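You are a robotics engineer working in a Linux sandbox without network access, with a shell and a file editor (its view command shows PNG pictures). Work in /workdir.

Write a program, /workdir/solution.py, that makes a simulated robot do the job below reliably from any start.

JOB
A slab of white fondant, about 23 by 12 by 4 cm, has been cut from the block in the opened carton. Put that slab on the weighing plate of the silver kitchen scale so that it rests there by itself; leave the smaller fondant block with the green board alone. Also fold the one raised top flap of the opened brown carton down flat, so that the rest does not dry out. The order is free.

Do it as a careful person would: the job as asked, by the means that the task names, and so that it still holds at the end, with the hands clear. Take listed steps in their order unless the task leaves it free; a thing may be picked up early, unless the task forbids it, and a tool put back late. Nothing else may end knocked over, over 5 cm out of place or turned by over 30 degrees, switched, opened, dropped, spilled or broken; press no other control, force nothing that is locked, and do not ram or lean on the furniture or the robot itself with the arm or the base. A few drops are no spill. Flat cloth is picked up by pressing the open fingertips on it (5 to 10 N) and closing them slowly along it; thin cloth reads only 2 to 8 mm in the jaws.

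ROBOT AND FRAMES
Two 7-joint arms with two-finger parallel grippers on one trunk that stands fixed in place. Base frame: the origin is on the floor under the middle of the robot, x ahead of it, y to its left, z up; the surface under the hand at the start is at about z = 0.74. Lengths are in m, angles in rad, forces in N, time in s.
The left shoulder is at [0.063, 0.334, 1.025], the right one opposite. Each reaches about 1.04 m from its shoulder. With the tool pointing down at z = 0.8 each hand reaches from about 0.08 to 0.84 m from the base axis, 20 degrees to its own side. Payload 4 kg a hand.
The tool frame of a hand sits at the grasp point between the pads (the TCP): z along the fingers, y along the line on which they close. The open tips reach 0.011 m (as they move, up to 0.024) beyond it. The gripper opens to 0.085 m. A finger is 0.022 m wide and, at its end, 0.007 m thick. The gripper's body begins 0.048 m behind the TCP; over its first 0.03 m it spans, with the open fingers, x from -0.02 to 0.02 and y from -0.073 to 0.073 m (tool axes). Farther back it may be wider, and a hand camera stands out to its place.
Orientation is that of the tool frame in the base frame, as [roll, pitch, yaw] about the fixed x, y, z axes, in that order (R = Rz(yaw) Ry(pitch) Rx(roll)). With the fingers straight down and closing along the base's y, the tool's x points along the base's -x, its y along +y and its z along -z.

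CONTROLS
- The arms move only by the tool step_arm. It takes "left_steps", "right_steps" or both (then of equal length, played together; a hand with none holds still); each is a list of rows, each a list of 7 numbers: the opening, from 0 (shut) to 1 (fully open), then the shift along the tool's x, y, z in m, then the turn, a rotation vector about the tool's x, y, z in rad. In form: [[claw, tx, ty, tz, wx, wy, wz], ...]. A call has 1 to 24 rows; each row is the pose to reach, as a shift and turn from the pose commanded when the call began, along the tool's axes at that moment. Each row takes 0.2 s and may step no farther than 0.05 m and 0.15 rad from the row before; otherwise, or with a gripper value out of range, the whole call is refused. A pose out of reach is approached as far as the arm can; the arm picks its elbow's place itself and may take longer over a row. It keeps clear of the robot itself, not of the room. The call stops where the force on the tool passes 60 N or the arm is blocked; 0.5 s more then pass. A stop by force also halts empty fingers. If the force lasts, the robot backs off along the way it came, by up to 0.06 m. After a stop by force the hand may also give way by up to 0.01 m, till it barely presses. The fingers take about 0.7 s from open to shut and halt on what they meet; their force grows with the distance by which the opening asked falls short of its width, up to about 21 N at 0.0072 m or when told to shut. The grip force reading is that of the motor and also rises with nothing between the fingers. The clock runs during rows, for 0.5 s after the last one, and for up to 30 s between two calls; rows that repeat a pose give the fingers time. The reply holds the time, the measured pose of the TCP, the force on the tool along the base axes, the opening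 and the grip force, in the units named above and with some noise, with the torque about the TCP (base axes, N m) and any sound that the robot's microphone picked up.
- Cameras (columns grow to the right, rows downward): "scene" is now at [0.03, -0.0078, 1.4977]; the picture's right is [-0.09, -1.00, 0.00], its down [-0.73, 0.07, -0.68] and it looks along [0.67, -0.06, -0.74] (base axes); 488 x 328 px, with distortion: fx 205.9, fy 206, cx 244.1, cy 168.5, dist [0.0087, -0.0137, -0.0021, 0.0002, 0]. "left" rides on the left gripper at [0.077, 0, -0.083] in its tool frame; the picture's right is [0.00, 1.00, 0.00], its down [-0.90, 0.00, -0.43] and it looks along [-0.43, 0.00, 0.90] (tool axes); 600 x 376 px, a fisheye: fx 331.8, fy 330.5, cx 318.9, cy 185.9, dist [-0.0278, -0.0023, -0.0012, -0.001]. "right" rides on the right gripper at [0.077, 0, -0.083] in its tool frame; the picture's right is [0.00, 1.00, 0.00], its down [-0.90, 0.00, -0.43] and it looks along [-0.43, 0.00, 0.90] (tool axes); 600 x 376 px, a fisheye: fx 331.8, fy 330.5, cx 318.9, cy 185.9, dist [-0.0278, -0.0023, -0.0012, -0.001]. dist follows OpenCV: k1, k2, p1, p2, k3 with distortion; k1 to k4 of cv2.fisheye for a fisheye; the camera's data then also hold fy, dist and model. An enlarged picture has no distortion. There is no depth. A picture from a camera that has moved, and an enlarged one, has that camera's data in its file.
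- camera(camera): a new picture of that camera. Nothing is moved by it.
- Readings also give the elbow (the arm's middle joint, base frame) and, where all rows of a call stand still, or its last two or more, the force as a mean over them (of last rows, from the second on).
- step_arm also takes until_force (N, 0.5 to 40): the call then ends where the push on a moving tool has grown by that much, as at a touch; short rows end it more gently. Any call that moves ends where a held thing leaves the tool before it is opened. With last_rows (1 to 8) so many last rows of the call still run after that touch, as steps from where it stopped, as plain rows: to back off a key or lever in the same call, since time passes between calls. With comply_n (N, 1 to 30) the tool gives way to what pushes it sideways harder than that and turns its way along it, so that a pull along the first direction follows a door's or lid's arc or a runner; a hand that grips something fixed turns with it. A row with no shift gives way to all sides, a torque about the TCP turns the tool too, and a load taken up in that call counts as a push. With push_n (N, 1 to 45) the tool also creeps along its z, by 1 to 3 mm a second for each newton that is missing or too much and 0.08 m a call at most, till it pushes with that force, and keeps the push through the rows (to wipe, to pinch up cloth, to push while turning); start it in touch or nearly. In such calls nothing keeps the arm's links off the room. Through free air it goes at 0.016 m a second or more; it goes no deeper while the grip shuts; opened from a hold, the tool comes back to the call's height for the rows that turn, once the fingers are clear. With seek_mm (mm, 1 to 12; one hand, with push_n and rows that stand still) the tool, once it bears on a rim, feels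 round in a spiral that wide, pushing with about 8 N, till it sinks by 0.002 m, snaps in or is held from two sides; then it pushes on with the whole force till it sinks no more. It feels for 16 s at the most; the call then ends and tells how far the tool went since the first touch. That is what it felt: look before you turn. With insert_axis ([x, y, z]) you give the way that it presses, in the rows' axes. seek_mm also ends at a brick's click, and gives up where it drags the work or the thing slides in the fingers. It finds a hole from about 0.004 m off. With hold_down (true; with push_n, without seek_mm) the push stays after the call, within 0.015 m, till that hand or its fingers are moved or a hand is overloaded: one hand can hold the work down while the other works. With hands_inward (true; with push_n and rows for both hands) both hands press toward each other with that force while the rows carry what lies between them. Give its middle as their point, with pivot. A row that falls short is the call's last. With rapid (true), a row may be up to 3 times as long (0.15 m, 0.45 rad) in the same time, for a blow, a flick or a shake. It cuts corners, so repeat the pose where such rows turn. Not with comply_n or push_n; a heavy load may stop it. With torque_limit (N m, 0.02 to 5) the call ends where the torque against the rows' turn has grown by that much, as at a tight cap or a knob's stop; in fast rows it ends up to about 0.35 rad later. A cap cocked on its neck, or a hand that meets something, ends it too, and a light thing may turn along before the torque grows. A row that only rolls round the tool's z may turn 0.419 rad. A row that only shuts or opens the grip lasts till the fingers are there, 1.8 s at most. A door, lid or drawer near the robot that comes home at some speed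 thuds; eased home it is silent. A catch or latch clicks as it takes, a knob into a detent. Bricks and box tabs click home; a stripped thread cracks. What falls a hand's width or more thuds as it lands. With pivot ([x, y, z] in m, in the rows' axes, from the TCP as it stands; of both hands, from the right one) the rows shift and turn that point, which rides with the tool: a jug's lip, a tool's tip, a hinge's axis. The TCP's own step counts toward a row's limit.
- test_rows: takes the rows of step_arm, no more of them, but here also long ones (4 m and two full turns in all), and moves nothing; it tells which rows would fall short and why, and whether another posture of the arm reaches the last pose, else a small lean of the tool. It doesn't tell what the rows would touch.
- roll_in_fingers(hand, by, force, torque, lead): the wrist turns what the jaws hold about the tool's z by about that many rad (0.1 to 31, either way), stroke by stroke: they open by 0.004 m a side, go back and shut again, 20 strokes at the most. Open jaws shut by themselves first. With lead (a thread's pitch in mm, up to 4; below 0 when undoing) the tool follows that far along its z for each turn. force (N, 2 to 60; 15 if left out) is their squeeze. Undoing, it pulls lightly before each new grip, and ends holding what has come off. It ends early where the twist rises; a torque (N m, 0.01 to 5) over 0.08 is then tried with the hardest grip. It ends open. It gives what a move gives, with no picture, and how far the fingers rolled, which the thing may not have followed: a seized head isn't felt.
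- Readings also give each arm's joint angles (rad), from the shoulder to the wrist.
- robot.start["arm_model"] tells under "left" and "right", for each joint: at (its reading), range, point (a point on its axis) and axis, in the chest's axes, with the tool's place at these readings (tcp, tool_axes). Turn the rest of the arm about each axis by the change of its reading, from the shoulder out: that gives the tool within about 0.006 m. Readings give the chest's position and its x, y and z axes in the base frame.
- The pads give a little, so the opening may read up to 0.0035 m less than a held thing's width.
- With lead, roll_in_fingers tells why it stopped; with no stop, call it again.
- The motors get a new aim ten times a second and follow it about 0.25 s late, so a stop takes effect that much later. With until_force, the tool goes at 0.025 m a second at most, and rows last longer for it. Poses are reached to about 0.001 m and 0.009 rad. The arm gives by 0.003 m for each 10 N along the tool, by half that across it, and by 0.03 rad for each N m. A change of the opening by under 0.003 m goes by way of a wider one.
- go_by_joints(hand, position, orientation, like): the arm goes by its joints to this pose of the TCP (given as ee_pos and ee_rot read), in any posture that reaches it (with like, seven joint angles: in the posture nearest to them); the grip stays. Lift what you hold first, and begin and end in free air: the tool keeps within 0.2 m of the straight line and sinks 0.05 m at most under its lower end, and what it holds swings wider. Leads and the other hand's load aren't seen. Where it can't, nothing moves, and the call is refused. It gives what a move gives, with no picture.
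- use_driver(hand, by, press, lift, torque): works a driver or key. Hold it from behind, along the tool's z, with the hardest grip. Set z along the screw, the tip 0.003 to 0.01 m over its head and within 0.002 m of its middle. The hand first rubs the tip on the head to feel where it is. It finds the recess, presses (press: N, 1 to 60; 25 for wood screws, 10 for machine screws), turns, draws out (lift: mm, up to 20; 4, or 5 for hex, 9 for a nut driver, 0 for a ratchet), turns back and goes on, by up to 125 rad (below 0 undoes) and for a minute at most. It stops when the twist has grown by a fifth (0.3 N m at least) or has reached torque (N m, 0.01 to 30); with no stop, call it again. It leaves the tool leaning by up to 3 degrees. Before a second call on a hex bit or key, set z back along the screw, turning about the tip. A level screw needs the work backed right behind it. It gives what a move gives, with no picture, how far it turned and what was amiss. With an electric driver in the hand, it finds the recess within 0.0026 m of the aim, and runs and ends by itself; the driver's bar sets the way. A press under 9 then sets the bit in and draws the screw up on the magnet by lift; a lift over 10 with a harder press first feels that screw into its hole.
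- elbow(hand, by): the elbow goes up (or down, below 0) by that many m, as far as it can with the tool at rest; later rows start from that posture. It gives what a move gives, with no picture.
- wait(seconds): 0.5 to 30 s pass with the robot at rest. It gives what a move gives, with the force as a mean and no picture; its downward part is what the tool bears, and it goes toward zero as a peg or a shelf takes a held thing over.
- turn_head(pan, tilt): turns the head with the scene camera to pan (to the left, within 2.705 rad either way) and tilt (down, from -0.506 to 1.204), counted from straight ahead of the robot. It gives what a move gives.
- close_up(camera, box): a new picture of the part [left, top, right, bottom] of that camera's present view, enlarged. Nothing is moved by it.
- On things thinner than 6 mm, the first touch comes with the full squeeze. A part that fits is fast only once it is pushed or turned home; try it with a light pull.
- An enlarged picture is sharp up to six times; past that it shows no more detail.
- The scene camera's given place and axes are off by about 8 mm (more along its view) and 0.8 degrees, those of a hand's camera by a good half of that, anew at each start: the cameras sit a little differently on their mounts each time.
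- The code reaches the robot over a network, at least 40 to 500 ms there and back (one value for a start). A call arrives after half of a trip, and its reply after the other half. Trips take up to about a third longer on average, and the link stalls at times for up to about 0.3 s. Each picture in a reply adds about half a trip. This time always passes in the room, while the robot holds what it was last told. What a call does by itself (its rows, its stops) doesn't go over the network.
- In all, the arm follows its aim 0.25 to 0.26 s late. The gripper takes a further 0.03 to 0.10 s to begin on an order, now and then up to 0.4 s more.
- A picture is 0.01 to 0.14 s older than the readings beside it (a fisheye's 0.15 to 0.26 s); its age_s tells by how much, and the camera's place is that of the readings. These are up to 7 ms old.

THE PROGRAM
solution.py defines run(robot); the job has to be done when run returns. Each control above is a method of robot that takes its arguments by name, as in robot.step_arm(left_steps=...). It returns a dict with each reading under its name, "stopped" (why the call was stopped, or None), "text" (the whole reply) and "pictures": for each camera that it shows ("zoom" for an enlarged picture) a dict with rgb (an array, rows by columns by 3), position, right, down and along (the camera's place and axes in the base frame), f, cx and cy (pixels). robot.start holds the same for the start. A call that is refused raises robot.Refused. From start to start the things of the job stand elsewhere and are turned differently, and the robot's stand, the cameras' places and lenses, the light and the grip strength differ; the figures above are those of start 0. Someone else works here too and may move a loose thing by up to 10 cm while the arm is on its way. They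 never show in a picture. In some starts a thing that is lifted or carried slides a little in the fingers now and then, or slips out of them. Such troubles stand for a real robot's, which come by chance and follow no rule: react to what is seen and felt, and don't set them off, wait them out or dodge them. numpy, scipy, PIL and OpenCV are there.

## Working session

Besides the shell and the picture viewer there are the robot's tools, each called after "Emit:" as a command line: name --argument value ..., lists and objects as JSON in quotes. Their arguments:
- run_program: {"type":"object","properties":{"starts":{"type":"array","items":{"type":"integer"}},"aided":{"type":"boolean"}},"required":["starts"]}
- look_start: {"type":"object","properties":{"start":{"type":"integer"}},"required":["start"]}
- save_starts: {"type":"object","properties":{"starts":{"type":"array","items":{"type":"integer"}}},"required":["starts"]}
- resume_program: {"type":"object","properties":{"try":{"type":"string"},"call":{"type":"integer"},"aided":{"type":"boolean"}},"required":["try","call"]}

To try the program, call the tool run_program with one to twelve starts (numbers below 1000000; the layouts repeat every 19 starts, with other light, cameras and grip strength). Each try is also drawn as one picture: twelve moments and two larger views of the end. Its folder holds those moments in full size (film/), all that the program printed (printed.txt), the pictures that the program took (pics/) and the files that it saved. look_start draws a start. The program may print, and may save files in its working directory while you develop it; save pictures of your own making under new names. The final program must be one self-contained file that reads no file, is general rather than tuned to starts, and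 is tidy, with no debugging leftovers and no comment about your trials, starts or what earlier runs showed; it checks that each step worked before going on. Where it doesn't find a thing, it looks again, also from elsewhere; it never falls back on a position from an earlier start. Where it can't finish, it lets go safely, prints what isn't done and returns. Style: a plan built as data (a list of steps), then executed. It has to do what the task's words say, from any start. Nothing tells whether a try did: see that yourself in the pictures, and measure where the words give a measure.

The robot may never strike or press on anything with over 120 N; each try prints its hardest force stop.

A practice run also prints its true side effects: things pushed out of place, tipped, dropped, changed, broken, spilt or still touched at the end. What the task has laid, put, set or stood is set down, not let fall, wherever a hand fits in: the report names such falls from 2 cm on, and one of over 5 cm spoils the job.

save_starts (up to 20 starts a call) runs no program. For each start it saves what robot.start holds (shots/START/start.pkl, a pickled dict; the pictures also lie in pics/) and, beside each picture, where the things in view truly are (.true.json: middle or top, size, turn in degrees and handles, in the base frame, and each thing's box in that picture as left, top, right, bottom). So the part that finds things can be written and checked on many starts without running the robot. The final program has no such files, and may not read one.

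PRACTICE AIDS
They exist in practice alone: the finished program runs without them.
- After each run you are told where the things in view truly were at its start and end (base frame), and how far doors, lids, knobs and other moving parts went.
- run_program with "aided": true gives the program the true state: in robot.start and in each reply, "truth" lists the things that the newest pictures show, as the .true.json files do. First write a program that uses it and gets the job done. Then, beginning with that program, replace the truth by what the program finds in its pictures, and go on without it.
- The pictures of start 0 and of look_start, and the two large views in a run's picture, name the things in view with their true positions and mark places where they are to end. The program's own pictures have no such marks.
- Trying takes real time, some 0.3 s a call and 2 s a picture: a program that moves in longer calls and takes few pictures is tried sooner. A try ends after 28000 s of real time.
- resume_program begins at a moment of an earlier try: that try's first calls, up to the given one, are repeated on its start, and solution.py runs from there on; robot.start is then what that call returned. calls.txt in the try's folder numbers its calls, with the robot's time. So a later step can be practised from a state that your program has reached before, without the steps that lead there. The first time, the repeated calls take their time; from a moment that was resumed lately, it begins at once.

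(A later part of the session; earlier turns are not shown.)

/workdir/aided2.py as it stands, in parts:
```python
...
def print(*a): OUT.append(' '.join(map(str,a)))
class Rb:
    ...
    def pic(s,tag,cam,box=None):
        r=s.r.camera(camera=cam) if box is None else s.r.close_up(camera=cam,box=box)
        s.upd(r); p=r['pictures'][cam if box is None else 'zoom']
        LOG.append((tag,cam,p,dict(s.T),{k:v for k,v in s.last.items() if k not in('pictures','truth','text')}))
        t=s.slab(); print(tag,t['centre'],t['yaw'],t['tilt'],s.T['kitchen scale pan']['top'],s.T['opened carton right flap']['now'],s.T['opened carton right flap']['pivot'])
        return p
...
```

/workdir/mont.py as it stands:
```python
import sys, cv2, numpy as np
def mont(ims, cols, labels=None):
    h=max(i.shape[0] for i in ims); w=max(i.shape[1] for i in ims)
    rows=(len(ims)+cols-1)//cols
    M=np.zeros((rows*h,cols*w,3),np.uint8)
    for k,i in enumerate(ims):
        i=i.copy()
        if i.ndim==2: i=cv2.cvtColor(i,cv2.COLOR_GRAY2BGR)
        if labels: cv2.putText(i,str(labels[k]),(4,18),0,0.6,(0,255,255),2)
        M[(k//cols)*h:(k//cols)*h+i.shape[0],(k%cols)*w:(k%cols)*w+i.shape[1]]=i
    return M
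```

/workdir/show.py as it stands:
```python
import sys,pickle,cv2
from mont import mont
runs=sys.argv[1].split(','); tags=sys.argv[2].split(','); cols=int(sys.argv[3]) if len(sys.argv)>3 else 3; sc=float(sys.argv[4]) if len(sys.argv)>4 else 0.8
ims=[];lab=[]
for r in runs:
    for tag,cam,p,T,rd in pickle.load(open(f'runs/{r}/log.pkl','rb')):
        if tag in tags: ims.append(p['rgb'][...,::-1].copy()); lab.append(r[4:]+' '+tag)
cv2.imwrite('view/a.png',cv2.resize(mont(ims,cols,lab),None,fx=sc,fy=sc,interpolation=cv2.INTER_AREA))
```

Emit:
run_program --starts '[1,2,3,5,6,7,8,9,10,12,13,14]' --aided true

```text
start 1: the program ran to its end; ended at 56 s after 41 calls; force stops 0; side effects: none; picture: runs/005_start1/film.png
truly, at the start (base frame, m): front end left fondant slab of the opened carton middle [0.383, -0.118, 0.853], turned -178.0 degrees; kitchen scale pan top [0.376, 0.15, 0.758], turned -90.0 degrees; opened carton right flap middle [0.896, -0.279, 1.037], turned to 120.0 degrees (shut 0.0, open 150.0); kitchen scale tare button middle [0.282, 0.095, 0.759], slid to -0.0 (shut 0.0, open 0.002); kitchen scale middle [0.358, 0.15, 0.749], turned -90.0 degrees
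truly, at the end (base frame, m): front end left fondant slab of the opened carton middle [0.376, 0.153, 0.871], turned -90.0 degrees; kitchen scale pan top [0.376, 0.15, 0.758], turned -90.0 degrees; opened carton right flap middle [0.891, -0.192, 0.989], turned to -0.0 degrees (shut 0.0, open 150.0)
truly, parts that move: opened carton right flap turns from 0 (shut) to 150 (open) degrees: 120 at the start, -0 to 120 on the way, -0 at the end; kitchen scale tare button slides from 0 (shut) to 2 (open) mm: -0 at the start, -0 to -0 on the way, -0 at the end; opened carton front flap turns from 0 (shut) to 150 (open) degrees: -0 at the start, -0 to -0 on the way, -0 at the end; opened carton left flap turns from 0 (shut) to 150 (open) degrees: -0 at the start, -0 to -0 on the way, -0 at the end; opened carton back flap turns from 0 (shut) to 150 (open) degrees: -0 at the start, -0 to -0 on the way, -0 at the end; opened carton torn flap turns from 0 (shut) to 150 (open) degrees: -0 at the start, -0 to -0 on the way, -0 at the end

start 2: the program ran to its end; ended at 79 s after 42 calls; force stops 0; side effects: none; picture: runs/005_start2/film.png
truly, at the start (base frame, m): front end left fondant slab of the opened carton middle [0.494, -0.048, 0.853], turned -143.0 degrees; kitchen scale pan top [0.515, 0.25, 0.758], turned -90.0 degrees; opened carton right flap middle [0.896, -0.179, 1.037], turned to 120.0 degrees (shut 0.0, open 150.0); kitchen scale tare button middle [0.421, 0.195, 0.759], slid to -0.0 (shut 0.0, open 0.002); kitchen scale middle [0.497, 0.25, 0.749], turned -90.0 degrees; opened carton left flap middle [0.818, 0.031, 0.989], turned to -0.0 degrees (shut 0.0, open 150.0); opened carton front flap middle [0.788, -0.033,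 0.985], turned to -0.0 degrees (shut 0.0, open 150.0)
truly, at the end (base frame, m): front end left fondant slab of the opened carton middle [0.515, 0.253, 0.871], turned -90.0 degrees; kitchen scale pan top [0.515, 0.25, 0.758], turned -90.0 degrees; opened carton right flap middle [0.891, -0.092, 0.989], turned to -0.0 degrees (shut 0.0, open 150.0)
truly, parts that move: opened carton right flap turns from 0 (shut) to 150 (open) degrees: 120 at the start, -0 to 120 on the way, -0 at the end; kitchen scale tare button slides from 0 (shut) to 2 (open) mm: -0 at the start, -0 to -0 on the way, -0 at the end; opened carton left flap turns from 0 (shut) to 150 (open) degrees: -0 at the start, -0 to -0 on the way, -0 at the end; opened carton front flap turns from 0 (shut) to 150 (open) degrees: -0 at the start, -0 to -0 on the way, -0 at the end; opened carton back flap turns from 0 (shut) to 150 (open) degrees: -0 at the start, -0 to -0 on the way, -0 at the end; opened carton torn flap turns from 0 (shut) to 150 (open) degrees: -0 at the start, -0 to -0 on the way, -0 at the end

start 3: the program ran to its end; ended at 61 s after 41 calls; force stops 0; side effects: none; picture: runs/005_start3/film.png
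truly, at the start (base frame, m): front end left fondant slab of the opened carton middle [0.424, -0.038, 0.853], turned 35.0 degrees; kitchen scale pan top [0.393, 0.2, 0.758], turned -90.0 degrees; opened carton right flap middle [0.896, -0.229, 1.037], turned to 120.0 degrees (shut 0.0, open 150.0); kitchen scale tare button middle [0.299, 0.145, 0.759], slid to -0.0 (shut 0.0, open 0.002); kitchen scale middle [0.375, 0.2, 0.749], turned -90.0 degrees
truly, at the end (base frame, m): front end left fondant slab of the opened carton middle [0.394, 0.201, 0.871], turned 90.0 degrees; kitchen scale pan top [0.393, 0.2, 0.758], turned -90.0 degrees; opened carton right flap middle [0.891, -0.142, 0.989], turned to -0.0 degrees (shut 0.0, open 150.0)
truly, parts that move: opened carton right flap turns from 0 (shut) to 150 (open) degrees: 120 at the start, -0 to 120 on the way, -0 at the end; kitchen scale tare button slides from 0 (shut) to 2 (open) mm: -0 at the start, -0 to -0 on the way, -0 at the end; opened carton front flap turns from 0 (shut) to 150 (open) degrees: -0 at the start, -0 to -0 on the way, -0 at the end; opened carton left flap turns from 0 (shut) to 150 (open) degrees: -0 at the start, -0 to -0 on the way, -0 at the end; opened carton back flap turns from 0 (shut) to 150 (open) degrees: -0 at the start, -0 to -0 on the way, -0 at the end; opened carton torn flap turns from 0 (shut) to 150 (open) degrees: -0 at the start, -0 to -0 on the way, -0 at the end

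start 5: the program ran to its end; ended at 60 s after 41 calls; force stops 0; side effects: none; picture: runs/005_start5/film.png
truly, at the start (base frame, m): front end left fondant slab of the opened carton middle [0.521, -0.093, 0.853], turned 13.0 degrees; kitchen scale pan top [0.394, 0.2, 0.758], turned -90.0 degrees; opened carton right flap middle [0.896, -0.229, 1.037], turned to 120.0 degrees (shut 0.0, open 150.0); kitchen scale tare button middle [0.3, 0.145, 0.759], slid to -0.0 (shut 0.0, open 0.002); opened carton front flap middle [0.788, -0.083, 0.985], turned to -0.0 degrees (shut 0.0, open 150.0); kitchen scale middle [0.376, 0.2, 0.749], turned -90.0 degrees
truly, at the end (base frame, m): front end left fondant slab of the opened carton middle [0.393, 0.202, 0.871], turned 90.0 degrees; kitchen scale pan top [0.394, 0.2, 0.758], turned -90.0 degrees; opened carton right flap middle [0.891, -0.142, 0.989], turned to -0.0 degrees (shut 0.0, open 150.0)
truly, parts that move: opened carton right flap turns from 0 (shut) to 150 (open) degrees: 120 at the start, -0 to 120 on the way, -0 at the end; kitchen scale tare button slides from 0 (shut) to 2 (open) mm: -0 at the start, -0 to -0 on the way, -0 at the end; opened carton front flap turns from 0 (shut) to 150 (open) degrees: -0 at the start, -0 to -0 on the way, -0 at the end; opened carton left flap turns from 0 (shut) to 150 (open) degrees: -0 at the start, -0 to -0 on the way, -0 at the end; opened carton back flap turns from 0 (shut) to 150 (open) degrees: -0 at the start, -0 to -0 on the way, -0 at the end; opened carton torn flap turns from 0 (shut) to 150 (open) degrees: -0 at the start, -0 to -0 on the way, -0 at the end

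start 6: the program ran to its end; ended at 62 s after 41 calls; force stops 0; side effects: none; picture: runs/005_start6/film.png
truly, at the start (base frame, m): front end left fondant slab of the opened carton middle [0.431, -0.025, 0.853], turned -59.0 degrees; kitchen scale pan top [0.362, 0.25, 0.758], turned -90.0 degrees; opened carton right flap middle [0.896, -0.179, 1.037], turned to 120.0 degrees (shut 0.0, open 150.0); kitchen scale middle [0.344, 0.25, 0.749], turned -90.0 degrees; kitchen scale tare button middle [0.268, 0.195, 0.759], slid to -0.0 (shut 0.0, open 0.002)
truly, at the end (base frame, m): front end left fondant slab of the opened carton middle [0.363, 0.25, 0.871], turned -90.0 degrees; kitchen scale pan top [0.362, 0.25, 0.758], turned -90.0 degrees; opened carton right flap middle [0.891, -0.092, 0.989], turned to -0.0 degrees (shut 0.0, open 150.0)
truly, parts that move: opened carton right flap turns from 0 (shut) to 150 (open) degrees: 120 at the start, -0 to 120 on the way, -0 at the end; kitchen scale tare button slides from 0 (shut) to 2 (open) mm: -0 at the start, -0 to -0 on the way, -0 at the end; opened carton front flap turns from 0 (shut) to 150 (open) degrees: -0 at the start, -0 to -0 on the way, -0 at the end; opened carton left flap turns from 0 (shut) to 150 (open) degrees: -0 at the start, -0 to -0 on the way, -0 at the end; opened carton back flap turns from 0 (shut) to 150 (open) degrees: -0 at the start, -0 to -0 on the way, -0 at the end; opened carton torn flap turns from 0 (shut) to 150 (open) degrees: -0 at the start, -0 to -0 on the way, -0 at the end

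start 7: the program ran to its end; ended at 66 s after 41 calls; force stops 0; side effects: none; picture: runs/005_start7/film.png
truly, at the start (base frame, m): front end left fondant slab of the opened carton middle [0.453, -0.021, 0.853], turned -28.0 degrees; kitchen scale pan top [0.62, 0.25, 0.758], turned -90.0 degrees; opened carton right flap middle [0.896, -0.179, 1.037], turned to 120.0 degrees (shut 0.0, open 150.0); opened carton front flap middle [0.788, -0.033, 0.985], turned to -0.0 degrees (shut 0.0, open 150.0)
truly, at the end (base frame, m): front end left fondant slab of the opened carton middle [0.62, 0.25, 0.871], turned -90.0 degrees; kitchen scale pan top [0.62, 0.25, 0.758], turned -90.0 degrees; opened carton right flap middle [0.891, -0.092, 0.989], turned to -0.0 degrees (shut 0.0, open 150.0)
truly, parts that move: opened carton right flap turns from 0 (shut) to 150 (open) degrees: 120 at the start, -0 to 120 on the way, -0 at the end; opened carton front flap turns from 0 (shut) to 150 (open) degrees: -0 at the start, -0 to -0 on the way, -0 at the end; opened carton left flap turns from 0 (shut) to 150 (open) degrees: -0 at the start, -0 to -0 on the way, -0 at the end; opened carton back flap turns from 0 (shut) to 150 (open) degrees: -0 at the start, -0 to -0 on the way, -0 at the end; opened carton torn flap turns from 0 (shut) to 150 (open) degrees: -0 at the start, -0 to -0 on the way, -0 at the end; kitchen scale tare button slides from 0 (shut) to 2 (open) mm: -0 at the start, -0 to -0 on the way, -0 at the end; taped carton front flap turns from 0 (shut) to 150 (open) degrees: -0 at the start, -0 to -0 on the way, -0 at the end; taped carton right flap turns from 0 (shut) to 150 (open) degrees: -0 at the start, -0 to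 -0 on the way, -0 at the end

start 8: the program ran to its end; ended at 62 s after 42 calls; force stops 0; side effects: none; picture: runs/005_start8/film.png
truly, at the start (base frame, m): front end left fondant slab of the opened carton middle [0.409, -0.015, 0.853], turned -152.0 degrees; kitchen scale pan top [0.544, 0.25, 0.758], turned -90.0 degrees; opened carton right flap middle [0.896, -0.179, 1.037], turned to 120.0 degrees (shut 0.0, open 150.0); kitchen scale tare button middle [0.45, 0.195, 0.759], slid to -0.0 (shut 0.0, open 0.002); kitchen scale middle [0.526, 0.25, 0.749], turned -90.0 degrees
truly, at the end (base frame, m): front end left fondant slab of the opened carton middle [0.545, 0.251, 0.871], turned -90.0 degrees; kitchen scale pan top [0.544, 0.25, 0.758], turned -90.0 degrees; opened carton right flap middle [0.891, -0.092, 0.989], turned to -0.0 degrees (shut 0.0, open 150.0)
truly, parts that move: opened carton right flap turns from 0 (shut) to 150 (open) degrees: 120 at the start, -0 to 120 on the way, -0 at the end; kitchen scale tare button slides from 0 (shut) to 2 (open) mm: -0 at the start, -0 to -0 on the way, -0 at the end; opened carton front flap turns from 0 (shut) to 150 (open) degrees: -0 at the start, -0 to -0 on the way, -0 at the end; opened carton left flap turns from 0 (shut) to 150 (open) degrees: -0 at the start, -0 to -0 on the way, -0 at the end; opened carton back flap turns from 0 (shut) to 150 (open) degrees: -0 at the start, -0 to -0 on the way, -0 at the end; opened carton torn flap turns from 0 (shut) to 150 (open) degrees: -0 at the start, -0 to -0 on the way, -0 at the end; taped carton front flap turns from 0 (shut) to 150 (open) degrees: -0 at the start, -0 to -0 on the way, -0 at the end

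start 9: the program ran to its end; ended at 64 s after 41 calls; force stops 0; side effects: none; picture: runs/005_start9/film.png
truly, at the start (base frame, m): front end left fondant slab of the opened carton middle [0.586, -0.151, 0.853], turned -1.0 degrees; kitchen scale pan top [0.53, 0.12, 0.758], turned -90.0 degrees; opened carton right flap middle [0.946, -0.279, 1.037], turned to 120.0 degrees (shut 0.0, open 150.0); kitchen scale tare button middle [0.436, 0.065, 0.759], slid to -0.0 (shut 0.0, open 0.002); kitchen scale middle [0.512, 0.12, 0.749], turned -90.0 degrees
truly, at the end (base frame, m): front end left fondant slab of the opened carton middle [0.53, 0.12, 0.871], turned 90.0 degrees; kitchen scale pan top [0.53, 0.12, 0.758], turned -90.0 degrees; opened carton right flap middle [0.941, -0.192, 0.989], turned to -0.0 degrees (shut 0.0, open 150.0)
truly, parts that move: opened carton right flap turns from 0 (shut) to 150 (open) degrees: 120 at the start, -0 to 120 on the way, -0 at the end; kitchen scale tare button slides from 0 (shut) to 2 (open) mm: -0 at the start, -0 to -0 on the way, -0 at the end; opened carton front flap turns from 0 (shut) to 150 (open) degrees: -0 at the start, -0 to -0 on the way, -0 at the end; opened carton left flap turns from 0 (shut) to 150 (open) degrees: -0 at the start, -0 to -0 on the way, -0 at the end; opened carton back flap turns from 0 (shut) to 150 (open) degrees: -0 at the start, -0 to -0 on the way, -0 at the end; opened carton torn flap turns from 0 (shut) to 150 (open) degrees: -0 at the start, -0 to -0 on the way, -0 at the end

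start 10: the program ran to its end; ended at 54 s after 41 calls; force stops 0; side effects: none; picture: runs/005_start10/film.png
truly, at the start (base frame, m): front end left fondant slab of the opened carton middle [0.425, -0.016, 0.853], turned 175.0 degrees; kitchen scale pan top [0.377, 0.25, 0.758], turned -90.0 degrees; opened carton right flap middle [0.896, -0.179, 1.037], turned to 120.0 degrees (shut 0.0, open 150.0); kitchen scale middle [0.359, 0.25, 0.749], turned -90.0 degrees; kitchen scale tare button middle [0.283, 0.195, 0.759], slid to -0.0 (shut 0.0, open 0.002)
truly, at the end (base frame, m): front end left fondant slab of the opened carton middle [0.376, 0.253, 0.871], turned 90.0 degrees; opened carton right flap middle [0.891, -0.092, 0.989], turned to -0.0 degrees (shut 0.0, open 150.0)
truly, parts that move: opened carton right flap turns from 0 (shut) to 150 (open) degrees: 120 at the start, -0 to 120 on the way, -0 at the end; kitchen scale tare button slides from 0 (shut) to 2 (open) mm: -0 at the start, -0 to -0 on the way, -0 at the end; opened carton front flap turns from 0 (shut) to 150 (open) degrees: -0 at the start, -0 to -0 on the way, -0 at the end; opened carton left flap turns from 0 (shut) to 150 (open) degrees: -0 at the start, -0 to -0 on the way, -0 at the end; opened carton back flap turns from 0 (shut) to 150 (open) degrees: -0 at the start, -0 to -0 on the way, -0 at the end; opened carton torn flap turns from 0 (shut) to 150 (open) degrees: -0 at the start, -0 to -0 on the way, -0 at the end

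start 12: the program ran to its end; ended at 66 s after 41 calls; force stops 0; side effects: none; picture: runs/005_start12/film.png
truly, at the start (base frame, m): front end left fondant slab of the opened carton middle [0.579, -0.056, 0.853], turned -90.0 degrees; kitchen scale pan top [0.617, 0.25, 0.758], turned -90.0 degrees; opened carton right flap middle [0.896, -0.179, 1.037], turned to 120.0 degrees (shut 0.0, open 150.0); opened carton front flap middle [0.788, -0.033, 0.985], turned to -0.0 degrees (shut 0.0, open 150.0)
truly, at the end (base frame, m): front end left fondant slab of the opened carton middle [0.616, 0.251, 0.871], turned -90.0 degrees; kitchen scale pan top [0.617, 0.25, 0.758], turned -90.0 degrees; opened carton right flap middle [0.891, -0.092, 0.989], turned to -0.0 degrees (shut 0.0, open 150.0)
truly, parts that move: opened carton right flap turns from 0 (shut) to 150 (open) degrees: 120 at the start, -0 to 120 on the way, -0 at the end; opened carton front flap turns from 0 (shut) to 150 (open) degrees: -0 at the start, -0 to -0 on the way, -0 at the end; opened carton left flap turns from 0 (shut) to 150 (open) degrees: -0 at the start, -0 to -0 on the way, -0 at the end; opened carton back flap turns from 0 (shut) to 150 (open) degrees: -0 at the start, -0 to -0 on the way, -0 at the end; opened carton torn flap turns from 0 (shut) to 150 (open) degrees: -0 at the start, -0 to -0 on the way, -0 at the end; kitchen scale tare button slides from 0 (shut) to 2 (open) mm: -0 at the start, -0 to -0 on the way, -0 at the end; taped carton front flap turns from 0 (shut) to 150 (open) degrees: -0 at the start, -0 to -0 on the way, -0 at the end; taped carton right flap turns from 0 (shut) to 150 (open) degrees: -0 at the start,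 -0 to -0 on the way, -0 at the end

start 13: the program ran to its end; ended at 70 s after 42 calls; force stops 0; side effects: none; picture: runs/005_start13/film.png
truly, at the start (base frame, m): front end left fondant slab of the opened carton middle [0.544, -0.094, 0.853], turned 26.0 degrees; kitchen scale pan top [0.61, 0.2, 0.758], turned -90.0 degrees; opened carton right flap middle [0.896, -0.229, 1.037], turned to 120.0 degrees (shut 0.0, open 150.0); kitchen scale tare button middle [0.516, 0.145, 0.759], slid to -0.0 (shut 0.0, open 0.002)
truly, at the end (base frame, m): front end left fondant slab of the opened carton middle [0.609, 0.201, 0.871], turned 90.0 degrees; kitchen scale pan top [0.61, 0.2, 0.758], turned -90.0 degrees; opened carton right flap middle [0.891, -0.142, 0.989], turned to -0.0 degrees (shut 0.0, open 150.0)
truly, parts that move: opened carton right flap turns from 0 (shut) to 150 (open) degrees: 120 at the start, -0 to 120 on the way, -0 at the end; kitchen scale tare button slides from 0 (shut) to 2 (open) mm: -0 at the start, -0 to -0 on the way, -0 at the end; opened carton front flap turns from 0 (shut) to 150 (open) degrees: -0 at the start, -0 to -0 on the way, -0 at the end; opened carton left flap turns from 0 (shut) to 150 (open) degrees: -0 at the start, -0 to -0 on the way, -0 at the end; opened carton back flap turns from 0 (shut) to 150 (open) degrees: -0 at the start, -0 to -0 on the way, -0 at the end; opened carton torn flap turns from 0 (shut) to 150 (open) degrees: -0 at the start, -0 to -0 on the way, -0 at the end; taped carton front flap turns from 0 (shut) to 150 (open) degrees: -0 at the start, -0 to -0 on the way, -0 at the end; taped carton right flap turns from 0 (shut) to 150 (open) degrees: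 -0 at the start, -0 to -0 on the way, -0 at the end

start 14: the program ran to its end; ended at 56 s after 41 calls; force stops 0; side effects: none; picture: runs/005_start14/film.png
truly, at the start (base frame, m): front end left fondant slab of the opened carton middle [0.567, -0.103, 0.853], turned 111.0 degrees; kitchen scale pan top [0.371, 0.2, 0.758], turned -90.0 degrees; opened carton right flap middle [0.896, -0.229, 1.037], turned to 120.0 degrees (shut 0.0, open 150.0); kitchen scale tare button middle [0.277, 0.145, 0.759], slid to -0.0 (shut 0.0, open 0.002); kitchen scale middle [0.353, 0.2, 0.749], turned -90.0 degrees
truly, at the end (base frame, m): front end left fondant slab of the opened carton middle [0.37, 0.198, 0.871], turned 90.0 degrees; kitchen scale pan top [0.371, 0.2, 0.758], turned -90.0 degrees; opened carton right flap middle [0.891, -0.142, 0.989], turned to -0.0 degrees (shut 0.0, open 150.0)
truly, parts that move: opened carton right flap turns from 0 (shut) to 150 (open) degrees: 120 at the start, -0 to 120 on the way, -0 at the end; kitchen scale tare button slides from 0 (shut) to 2 (open) mm: -0 at the start, -0 to -0 on the way, -0 at the end; opened carton front flap turns from 0 (shut) to 150 (open) degrees: -0 at the start, -0 to -0 on the way, -0 at the end; opened carton left flap turns from 0 (shut) to 150 (open) degrees: -0 at the start, -0 to -0 on the way, -0 at the end; opened carton back flap turns from 0 (shut) to 150 (open) degrees: -0 at the start, -0 to -0 on the way, -0 at the end; opened carton torn flap turns from 0 (shut) to 150 (open) degrees: -0 at the start, -0 to -0 on the way, -0 at the end
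```

```bash
cd /workdir; grep -l -i "left the\|slip\|MOVED" runs/005*/log.txt; grep -h "heard" runs/005*/log.txt | sed 's/.*\(heard[^]]*\).*/\1/' | sort | uniq -c; sed -n '/^at /,/^released/p' runs/005_start2/log.txt | grep "^ " | cut -c1-250 | sed 's/J \[[^]]*\]//'; python3 - <<'E'
import pickle,glob,numpy as np
for f in sorted(glob.glob('runs/005*/log.pkl')):
    L={t:(T,rd,c) for t,c,p,T,rd in pickle.load(open(f,'rb'))}
    o=[]
    for t in ('at','lifted','over'):
        T,rd,h=L[t]; s=T['front end left fondant slab of the opened carton']
        o.append((round(rd[h+'_ee_pos'][2]-s['centre'][2],4),s['tilt'],rd[h+'_opening'],rd[h+'_gripper_force']))
    print(f[9:16],o)
E
```

```text
      9 heard: thud'
  left 47.0 [0.4933, -0.0497, 0.9374] F [0.2, 2.6, 0.5] M [0.04, 0.01, -0.04] 0.0435 23.6   [] [0.494, -0.048, 0.853] 0 [0.515, 0.25, 0.758]
  left 49.7 [0.4941, -0.047, 0.9732] F [0.4, -0.4, -16.6] M [-0.05, 0.0, -0.04] 0.0435 23.0   [] [0.495, -0.046, 0.888] 0 [0.515, 0.25, 0.758]
  left 52.8 [0.4993, 0.0283, 0.9734] F [-0.3, 0.6, -16.0] M [-0.02, 0.01, 0.04] 0.0435 23.1   [] [0.5, 0.03, 0.889] 0 [0.515, 0.25, 0.758]
  left 54.5 [0.5042, 0.1007, 0.9721] F [-1.0, 0.1, -15.3] M [0.03, -0.01, -0.04] 0.0435 23.4   [] [0.505, 0.102, 0.887] 0 [0.515, 0.25, 0.758]
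  left 56.4 [0.5101, 0.1753, 0.9737] F [0.7, -0.1, -16.4] M [-0.02, 0.05, 0.03] 0.0435 23.2   [] [0.511, 0.177, 0.889] 0 [0.515, 0.25, 0.758]
  left 58.9 [0.5155, 0.2501, 0.9714] F [0.1, 0.3, -16.4] M [-0.06, 0.01, 0.0] 0.0435 23.3   [] [0.516, 0.251, 0.886] 0 [0.515, 0.25, 0.758]
  left 62.8 [0.5153, 0.2502, 0.9556] F [0.1, -0.3, -13.5] M [-0.03, -0.03, 0.0] 0.0435 23.3  stopped in row 9 (left hand): the force on the tool changed by as much as was asked; the c [] [0.515, 0.252, 0.871] 0 [
  left 64.3 [0.5148, 0.2507, 0.9556] F [1.0, -1.3, -3.9] M [0.02, 0.14, 0.04] 0.0435 23.3   [] [0.515, 0.253, 0.871] 0 [0.515, 0.25, 0.758]
  left 67.2 [0.5141, 0.251, 0.9557] F [-0.3, 0.2, 0.2] M [-0.04, 0.01, 0.04] 0.0851 0.0   [] [0.515, 0.253, 0.871] 0 [0.515, 0.25, 0.758]
  left 69.8 [0.5142, 0.2509, 1.0218] F [0.5, 0.2, -0.1] M [0.0, -0.01, -0.01] 0.0851 0.0   [] [0.515, 0.253, 0.871] 0 [0.515, 0.25, 0.758]
start1/ [(0.0859, 0, 0.0851, 0.0), (0.0867, 1, 0.0437, 43.7), (0.0866, 0, 0.0437, 43.8)]
start10 [(0.0868, 0, 0.0853, 0.1), (0.0874, 0, 0.0438, 33.7), (0.0875, 0, 0.0438, 33.5)]
start12 [(0.0919, 0, 0.0851, 0.1), (0.0929, 0, 0.0435, 23.7), (0.0933, 1, 0.0435, 23.6)]
start13 [(0.0949, 0, 0.0856, 0.0), (0.0961, 0, 0.0436, 24.3), (0.0962, 1, 0.0436, 23.7)]
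start14 [(0.0881, 0, 0.0849, 0.2), (0.089, 0, 0.0437, 42.3), (0.0885, 1, 0.0437, 42.6)]
start2/ [(0.0841, 0, 0.085, 0.1), (0.0852, 0, 0.0435, 23.0), (0.0844, 0, 0.0435, 23.3)]
start3/ [(0.0868, 0, 0.0846, 0.1), (0.087, 0, 0.0436, 32.4), (0.0874, 0, 0.0436, 32.4)]
start5/ [(0.0886, 0, 0.0851, 0.0), (0.089, 0, 0.0434, 39.3), (0.0889, 0, 0.0434, 39.5)]
start6/ [(0.0863, 0, 0.0851, 0.0), (0.0865, 0, 0.0435, 21.8), (0.0869, 0, 0.0435, 21.1)]
start7/ [(0.0866, 0, 0.0855, 0.1), (0.0882, 0, 0.0437, 27.3), (0.0882, 0, 0.0437, 27.7)]
start8/ [(0.0861, 0, 0.0852, 0.1), (0.0875, 0, 0.0431, 20.7), (0.0869, 0, 0.0431, 21.2)]
start9/ [(0.09, 0, 0.0851, 0.0), (0.0915, 0, 0.0434, 27.7), (0.0959, 0, 0.0434, 27.8)]
```

```bash
cd /workdir; python3 show.py $(ls runs | grep 005 | paste -sd,) a_work 4 0.75
```

```text
(no output)
```

View /workdir/view/a.png

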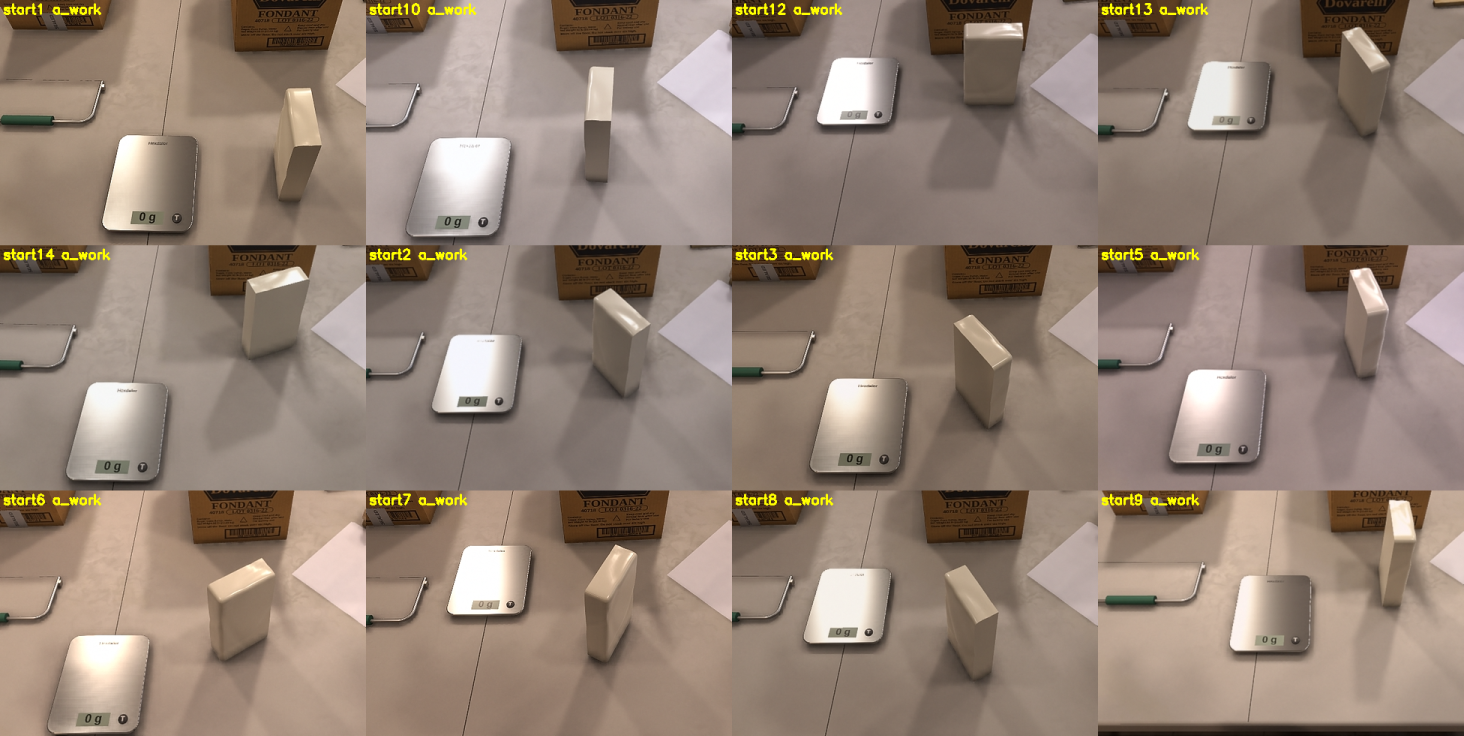

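```bash
cd /workdir; cat > data.py <<'E'
import pickle,glob,numpy as np
SL='front end left fondant slab of the opened carton'
def logs(pat='runs/00[35]*/log.pkl'):
    for f in sorted(glob.glob(pat)):
        yield f.split('/')[1],{t:(c,p,T,rd) for t,c,p,T,rd in pickle.load(open(f,'rb'))}
E
python3 - <<'E'
from data import *; import cv2; from mont import mont
ims=[]
for n,L in logs():
    if n[9:] not in ('1','5','9','12'): continue
    for tag in ('a_scene','a_work','hover','high'):
        im=cv2.GaussianBlur(L[tag][1]['rgb'].astype(np.float32),(0,0),1.0)+2
        l=np.log(im); yb=l[...,1]-l[...,2]; rg=l[...,0]-l[...,1]
        h,w=yb.shape; m=(slice(h//2,h*3//4),slice(w//4,w*3//4)) if tag!='hover' else (slice(0,h//2),slice(0,w))
        yb-=np.median(yb[m]); rg-=np.median(rg[m])
        o=np.dstack([128-yb*700,128+(yb-rg)*700,128+rg*700]).clip(0,255).astype(np.uint8)
        ims.append(cv2.resize(o,(488,328)))
cv2.imwrite('view/a.png',cv2.resize(mont(ims,4),None,fx=.75,fy=.75,interpolation=cv2.INTER_AREA))
E
```

```text
(no output)
```

View /workdir/view/a.png

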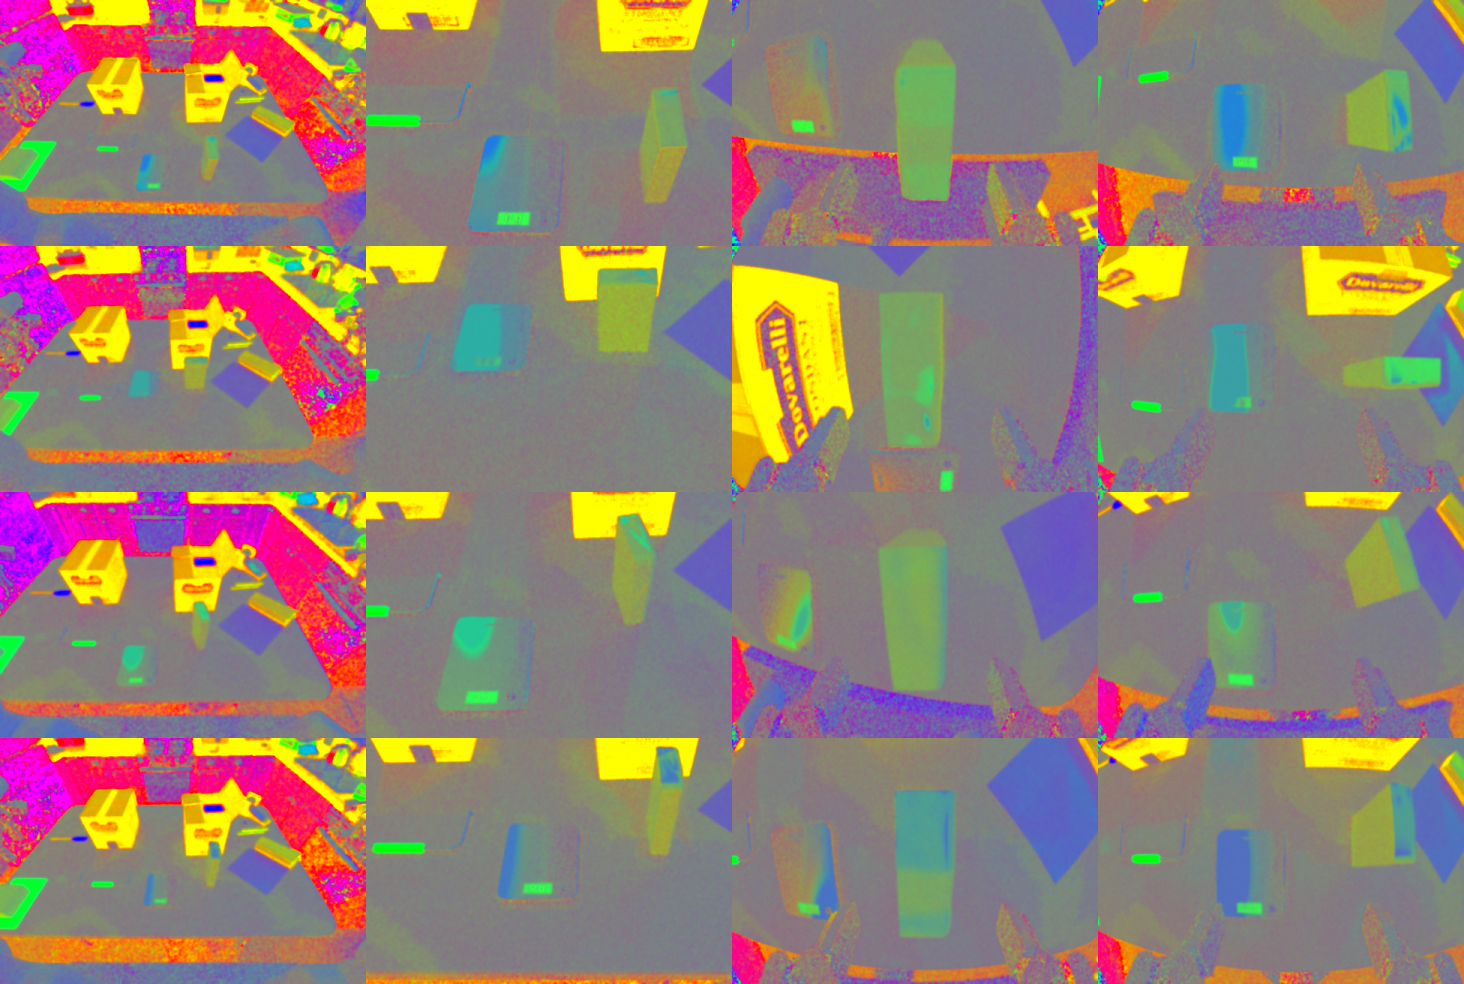

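```bash
cd /workdir; cat > vis.py <<'E'
import cv2, numpy as np
def project(pic, points):
    d = points - np.asarray(pic["position"], np.float32)
    x, y, z = (d @ np.asarray(pic[k], np.float32) for k in ("right", "down", "along"))
    k = [float(c) for c in pic.get("dist", np.zeros(5))]
    if pic.get("model") == "fisheye":
        r = np.hypot(x, y) + 1e-9
        t = np.minimum(np.arctan2(r, z), 1.3)
        s = t * (1 + t**2 * (k[0] + t**2 * (k[1] + t**2 * (k[2] + t**2 * k[3])))) / r
        x, y = x * s, y * s
    else:
        z = np.maximum(z, 1e-3)
        x, y = x / z, y / z
        r2 = np.minimum(x * x + y * y, 2.5)
        s = 1 + r2 * (k[0] + r2 * (k[1] + r2 * k[4]))
        x, y = x * s + 2 * k[2] * x * y + k[3] * (r2 + 2 * x * x), y * s + k[2] * (r2 + 2 * y * y) + 2 * k[3] * x * y
    return pic["f"] * x + pic["cx"], pic.get("fy", pic["f"]) * y + pic["cy"]
E
python3 - <<'E'
from data import *; import cv2; from mont import mont; from vis import *
ims=[]
for n,L in logs():
    if n[9:] not in ('1','6'): continue
    for tag,name,key,ext,yaw in (('a_zscale','kitchen scale','centre',0.125,0),('carton_hand','opened fondant carton','centre',0.25,0.052)):
        c,p,T,rd=L[tag]
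        if name not in T: T=L['c_work'][2]
        t=T[name]; print(t)
        g=np.linspace(ext,-ext,500); X,Y=np.meshgrid(g,g,indexing='ij')
        X,Y=X*np.cos(yaw)-Y*np.sin(yaw),X*np.sin(yaw)+Y*np.cos(yaw)
        P=np.dstack([X+t[key][0],Y+t[key][1],X*0+(0.758 if yaw==0 else 0.986)]).astype(np.float32)
        u,v=project(p,P); im=cv2.remap(p['rgb'],u.astype(np.float32),v.astype(np.float32),1)[...,::-1].copy()
        for k in range(0,500,50): cv2.line(im,(k,0),(k,8),(0,255,0)); cv2.line(im,(0,k),(8,k),(0,255,0))
        ims.append(im)
    for k,t in L['c_work'][2].items():
        if n[9:]=='1' and ('carton' in k or 'liner' in k): print(t)
cv2.imwrite('view/a.png',mont(ims,2))
E
```

```text
{'name': 'kitchen scale', 'centre': [0.358, 0.15, 0.749], 'size': [0.17, 0.2, 0.018], 'yaw': -90.0, 'tilt': 0, 'foot_top_z': [0.74, 0.758]}
{'name': 'opened fondant carton', 'centre': [0.888, -0.128, 0.863], 'size': [0.247, 0.322, 0.247], 'yaw': -87.0, 'tilt': 0, 'foot_top_z': [0.74, 0.987]}
{'name': 'front end left fondant slab of the opened carton', 'centre': [0.376, 0.153, 0.871], 'size': [0.116, 0.044, 0.226], 'yaw': -90.0, 'tilt': 0, 'foot_top_z': [0.758, 0.983]}
{'name': 'opened carton right flap', 'centre': [0.891, -0.192, 0.989], 'moves': 'turns', 'axis': [1.0, 0.05, 0.0], 'pivot': [0.894, -0.25, 0.988], 'now': -0.0, 'shut_open': [0.0, 150.0]}
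{'name': 'opened carton front flap', 'centre': [0.788, -0.133, 0.985], 'moves': 'turns', 'axis': [0.05, -1.0, 0.0], 'pivot': [0.729, -0.136, 0.984], 'now': -0.0, 'shut_open': [0.0, 150.0]}
{'name': 'opened carton left flap', 'centre': [0.818, -0.069, 0.989], 'moves': 'turns', 'axis': [-1.0, -0.05, 0.0], 'pivot': [0.882, -0.007, 0.988], 'now': -0.0, 'shut_open': [0.0, 150.0]}
{'name': 'blue liner sheet', 'centre': [0.888, -0.128, 0.972], 'corners': [[1.038, -0.228, 0.973], [1.027, -0.013, 0.973], [0.738, -0.029, 0.966], [0.749, -0.243, 0.973]], 'top_z': 0.973}
{'name': 'fourth right fondant slab of the opened carton', 'centre': [0.891, -0.186, 0.86], 'size': [0.116, 0.044, 0.226], 'yaw': -87.0, 'tilt': 0, 'foot_top_z': [0.747, 0.972]}
{'name': 'fifth right fondant slab of the opened carton', 'centre': [0.935, -0.184, 0.86], 'size': [0.116, 0.044, 0.226], 'yaw': -87.0, 'tilt': 0, 'foot_top_z': [0.747, 0.972]}
{'name': 'opened carton back flap', 'centre': [0.988, -0.123, 0.985], 'moves': 'turns', 'axis': [-0.05, 1.0, 0.0], 'pivot': [1.047, -0.12, 0.984], 'now': -0.0, 'shut_open': [0.0, 150.0]}
{'name': 'opened fondant carton', 'centre': [0.888, -0.128, 0.863], 'size': [0.247, 0.322, 0.247], 'yaw': -87.0, 'tilt': 0, 'foot_top_z': [0.74, 0.987]}
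{'name': 'opened carton torn flap', 'centre': [0.982, -0.057, 0.996], 'moves': 'turns', 'axis': [-1.0, -0.05, 0.0], 'pivot': [0.882, -0.007, 0.988], 'now': -0.0, 'shut_open': [0.0, 150.0]}
{'name': 'kitchen scale', 'centre': [0.344, 0.25, 0.749], 'size': [0.17, 0.2, 0.018], 'yaw': -90.0, 'tilt': 0, 'foot_top_z': [0.74, 0.758]}
{'name': 'opened fondant carton', 'centre': [0.888, -0.028, 0.863], 'size': [0.247, 0.322, 0.247], 'yaw': -87.0, 'tilt': 0, 'foot_top_z': [0.74, 0.987]}
```

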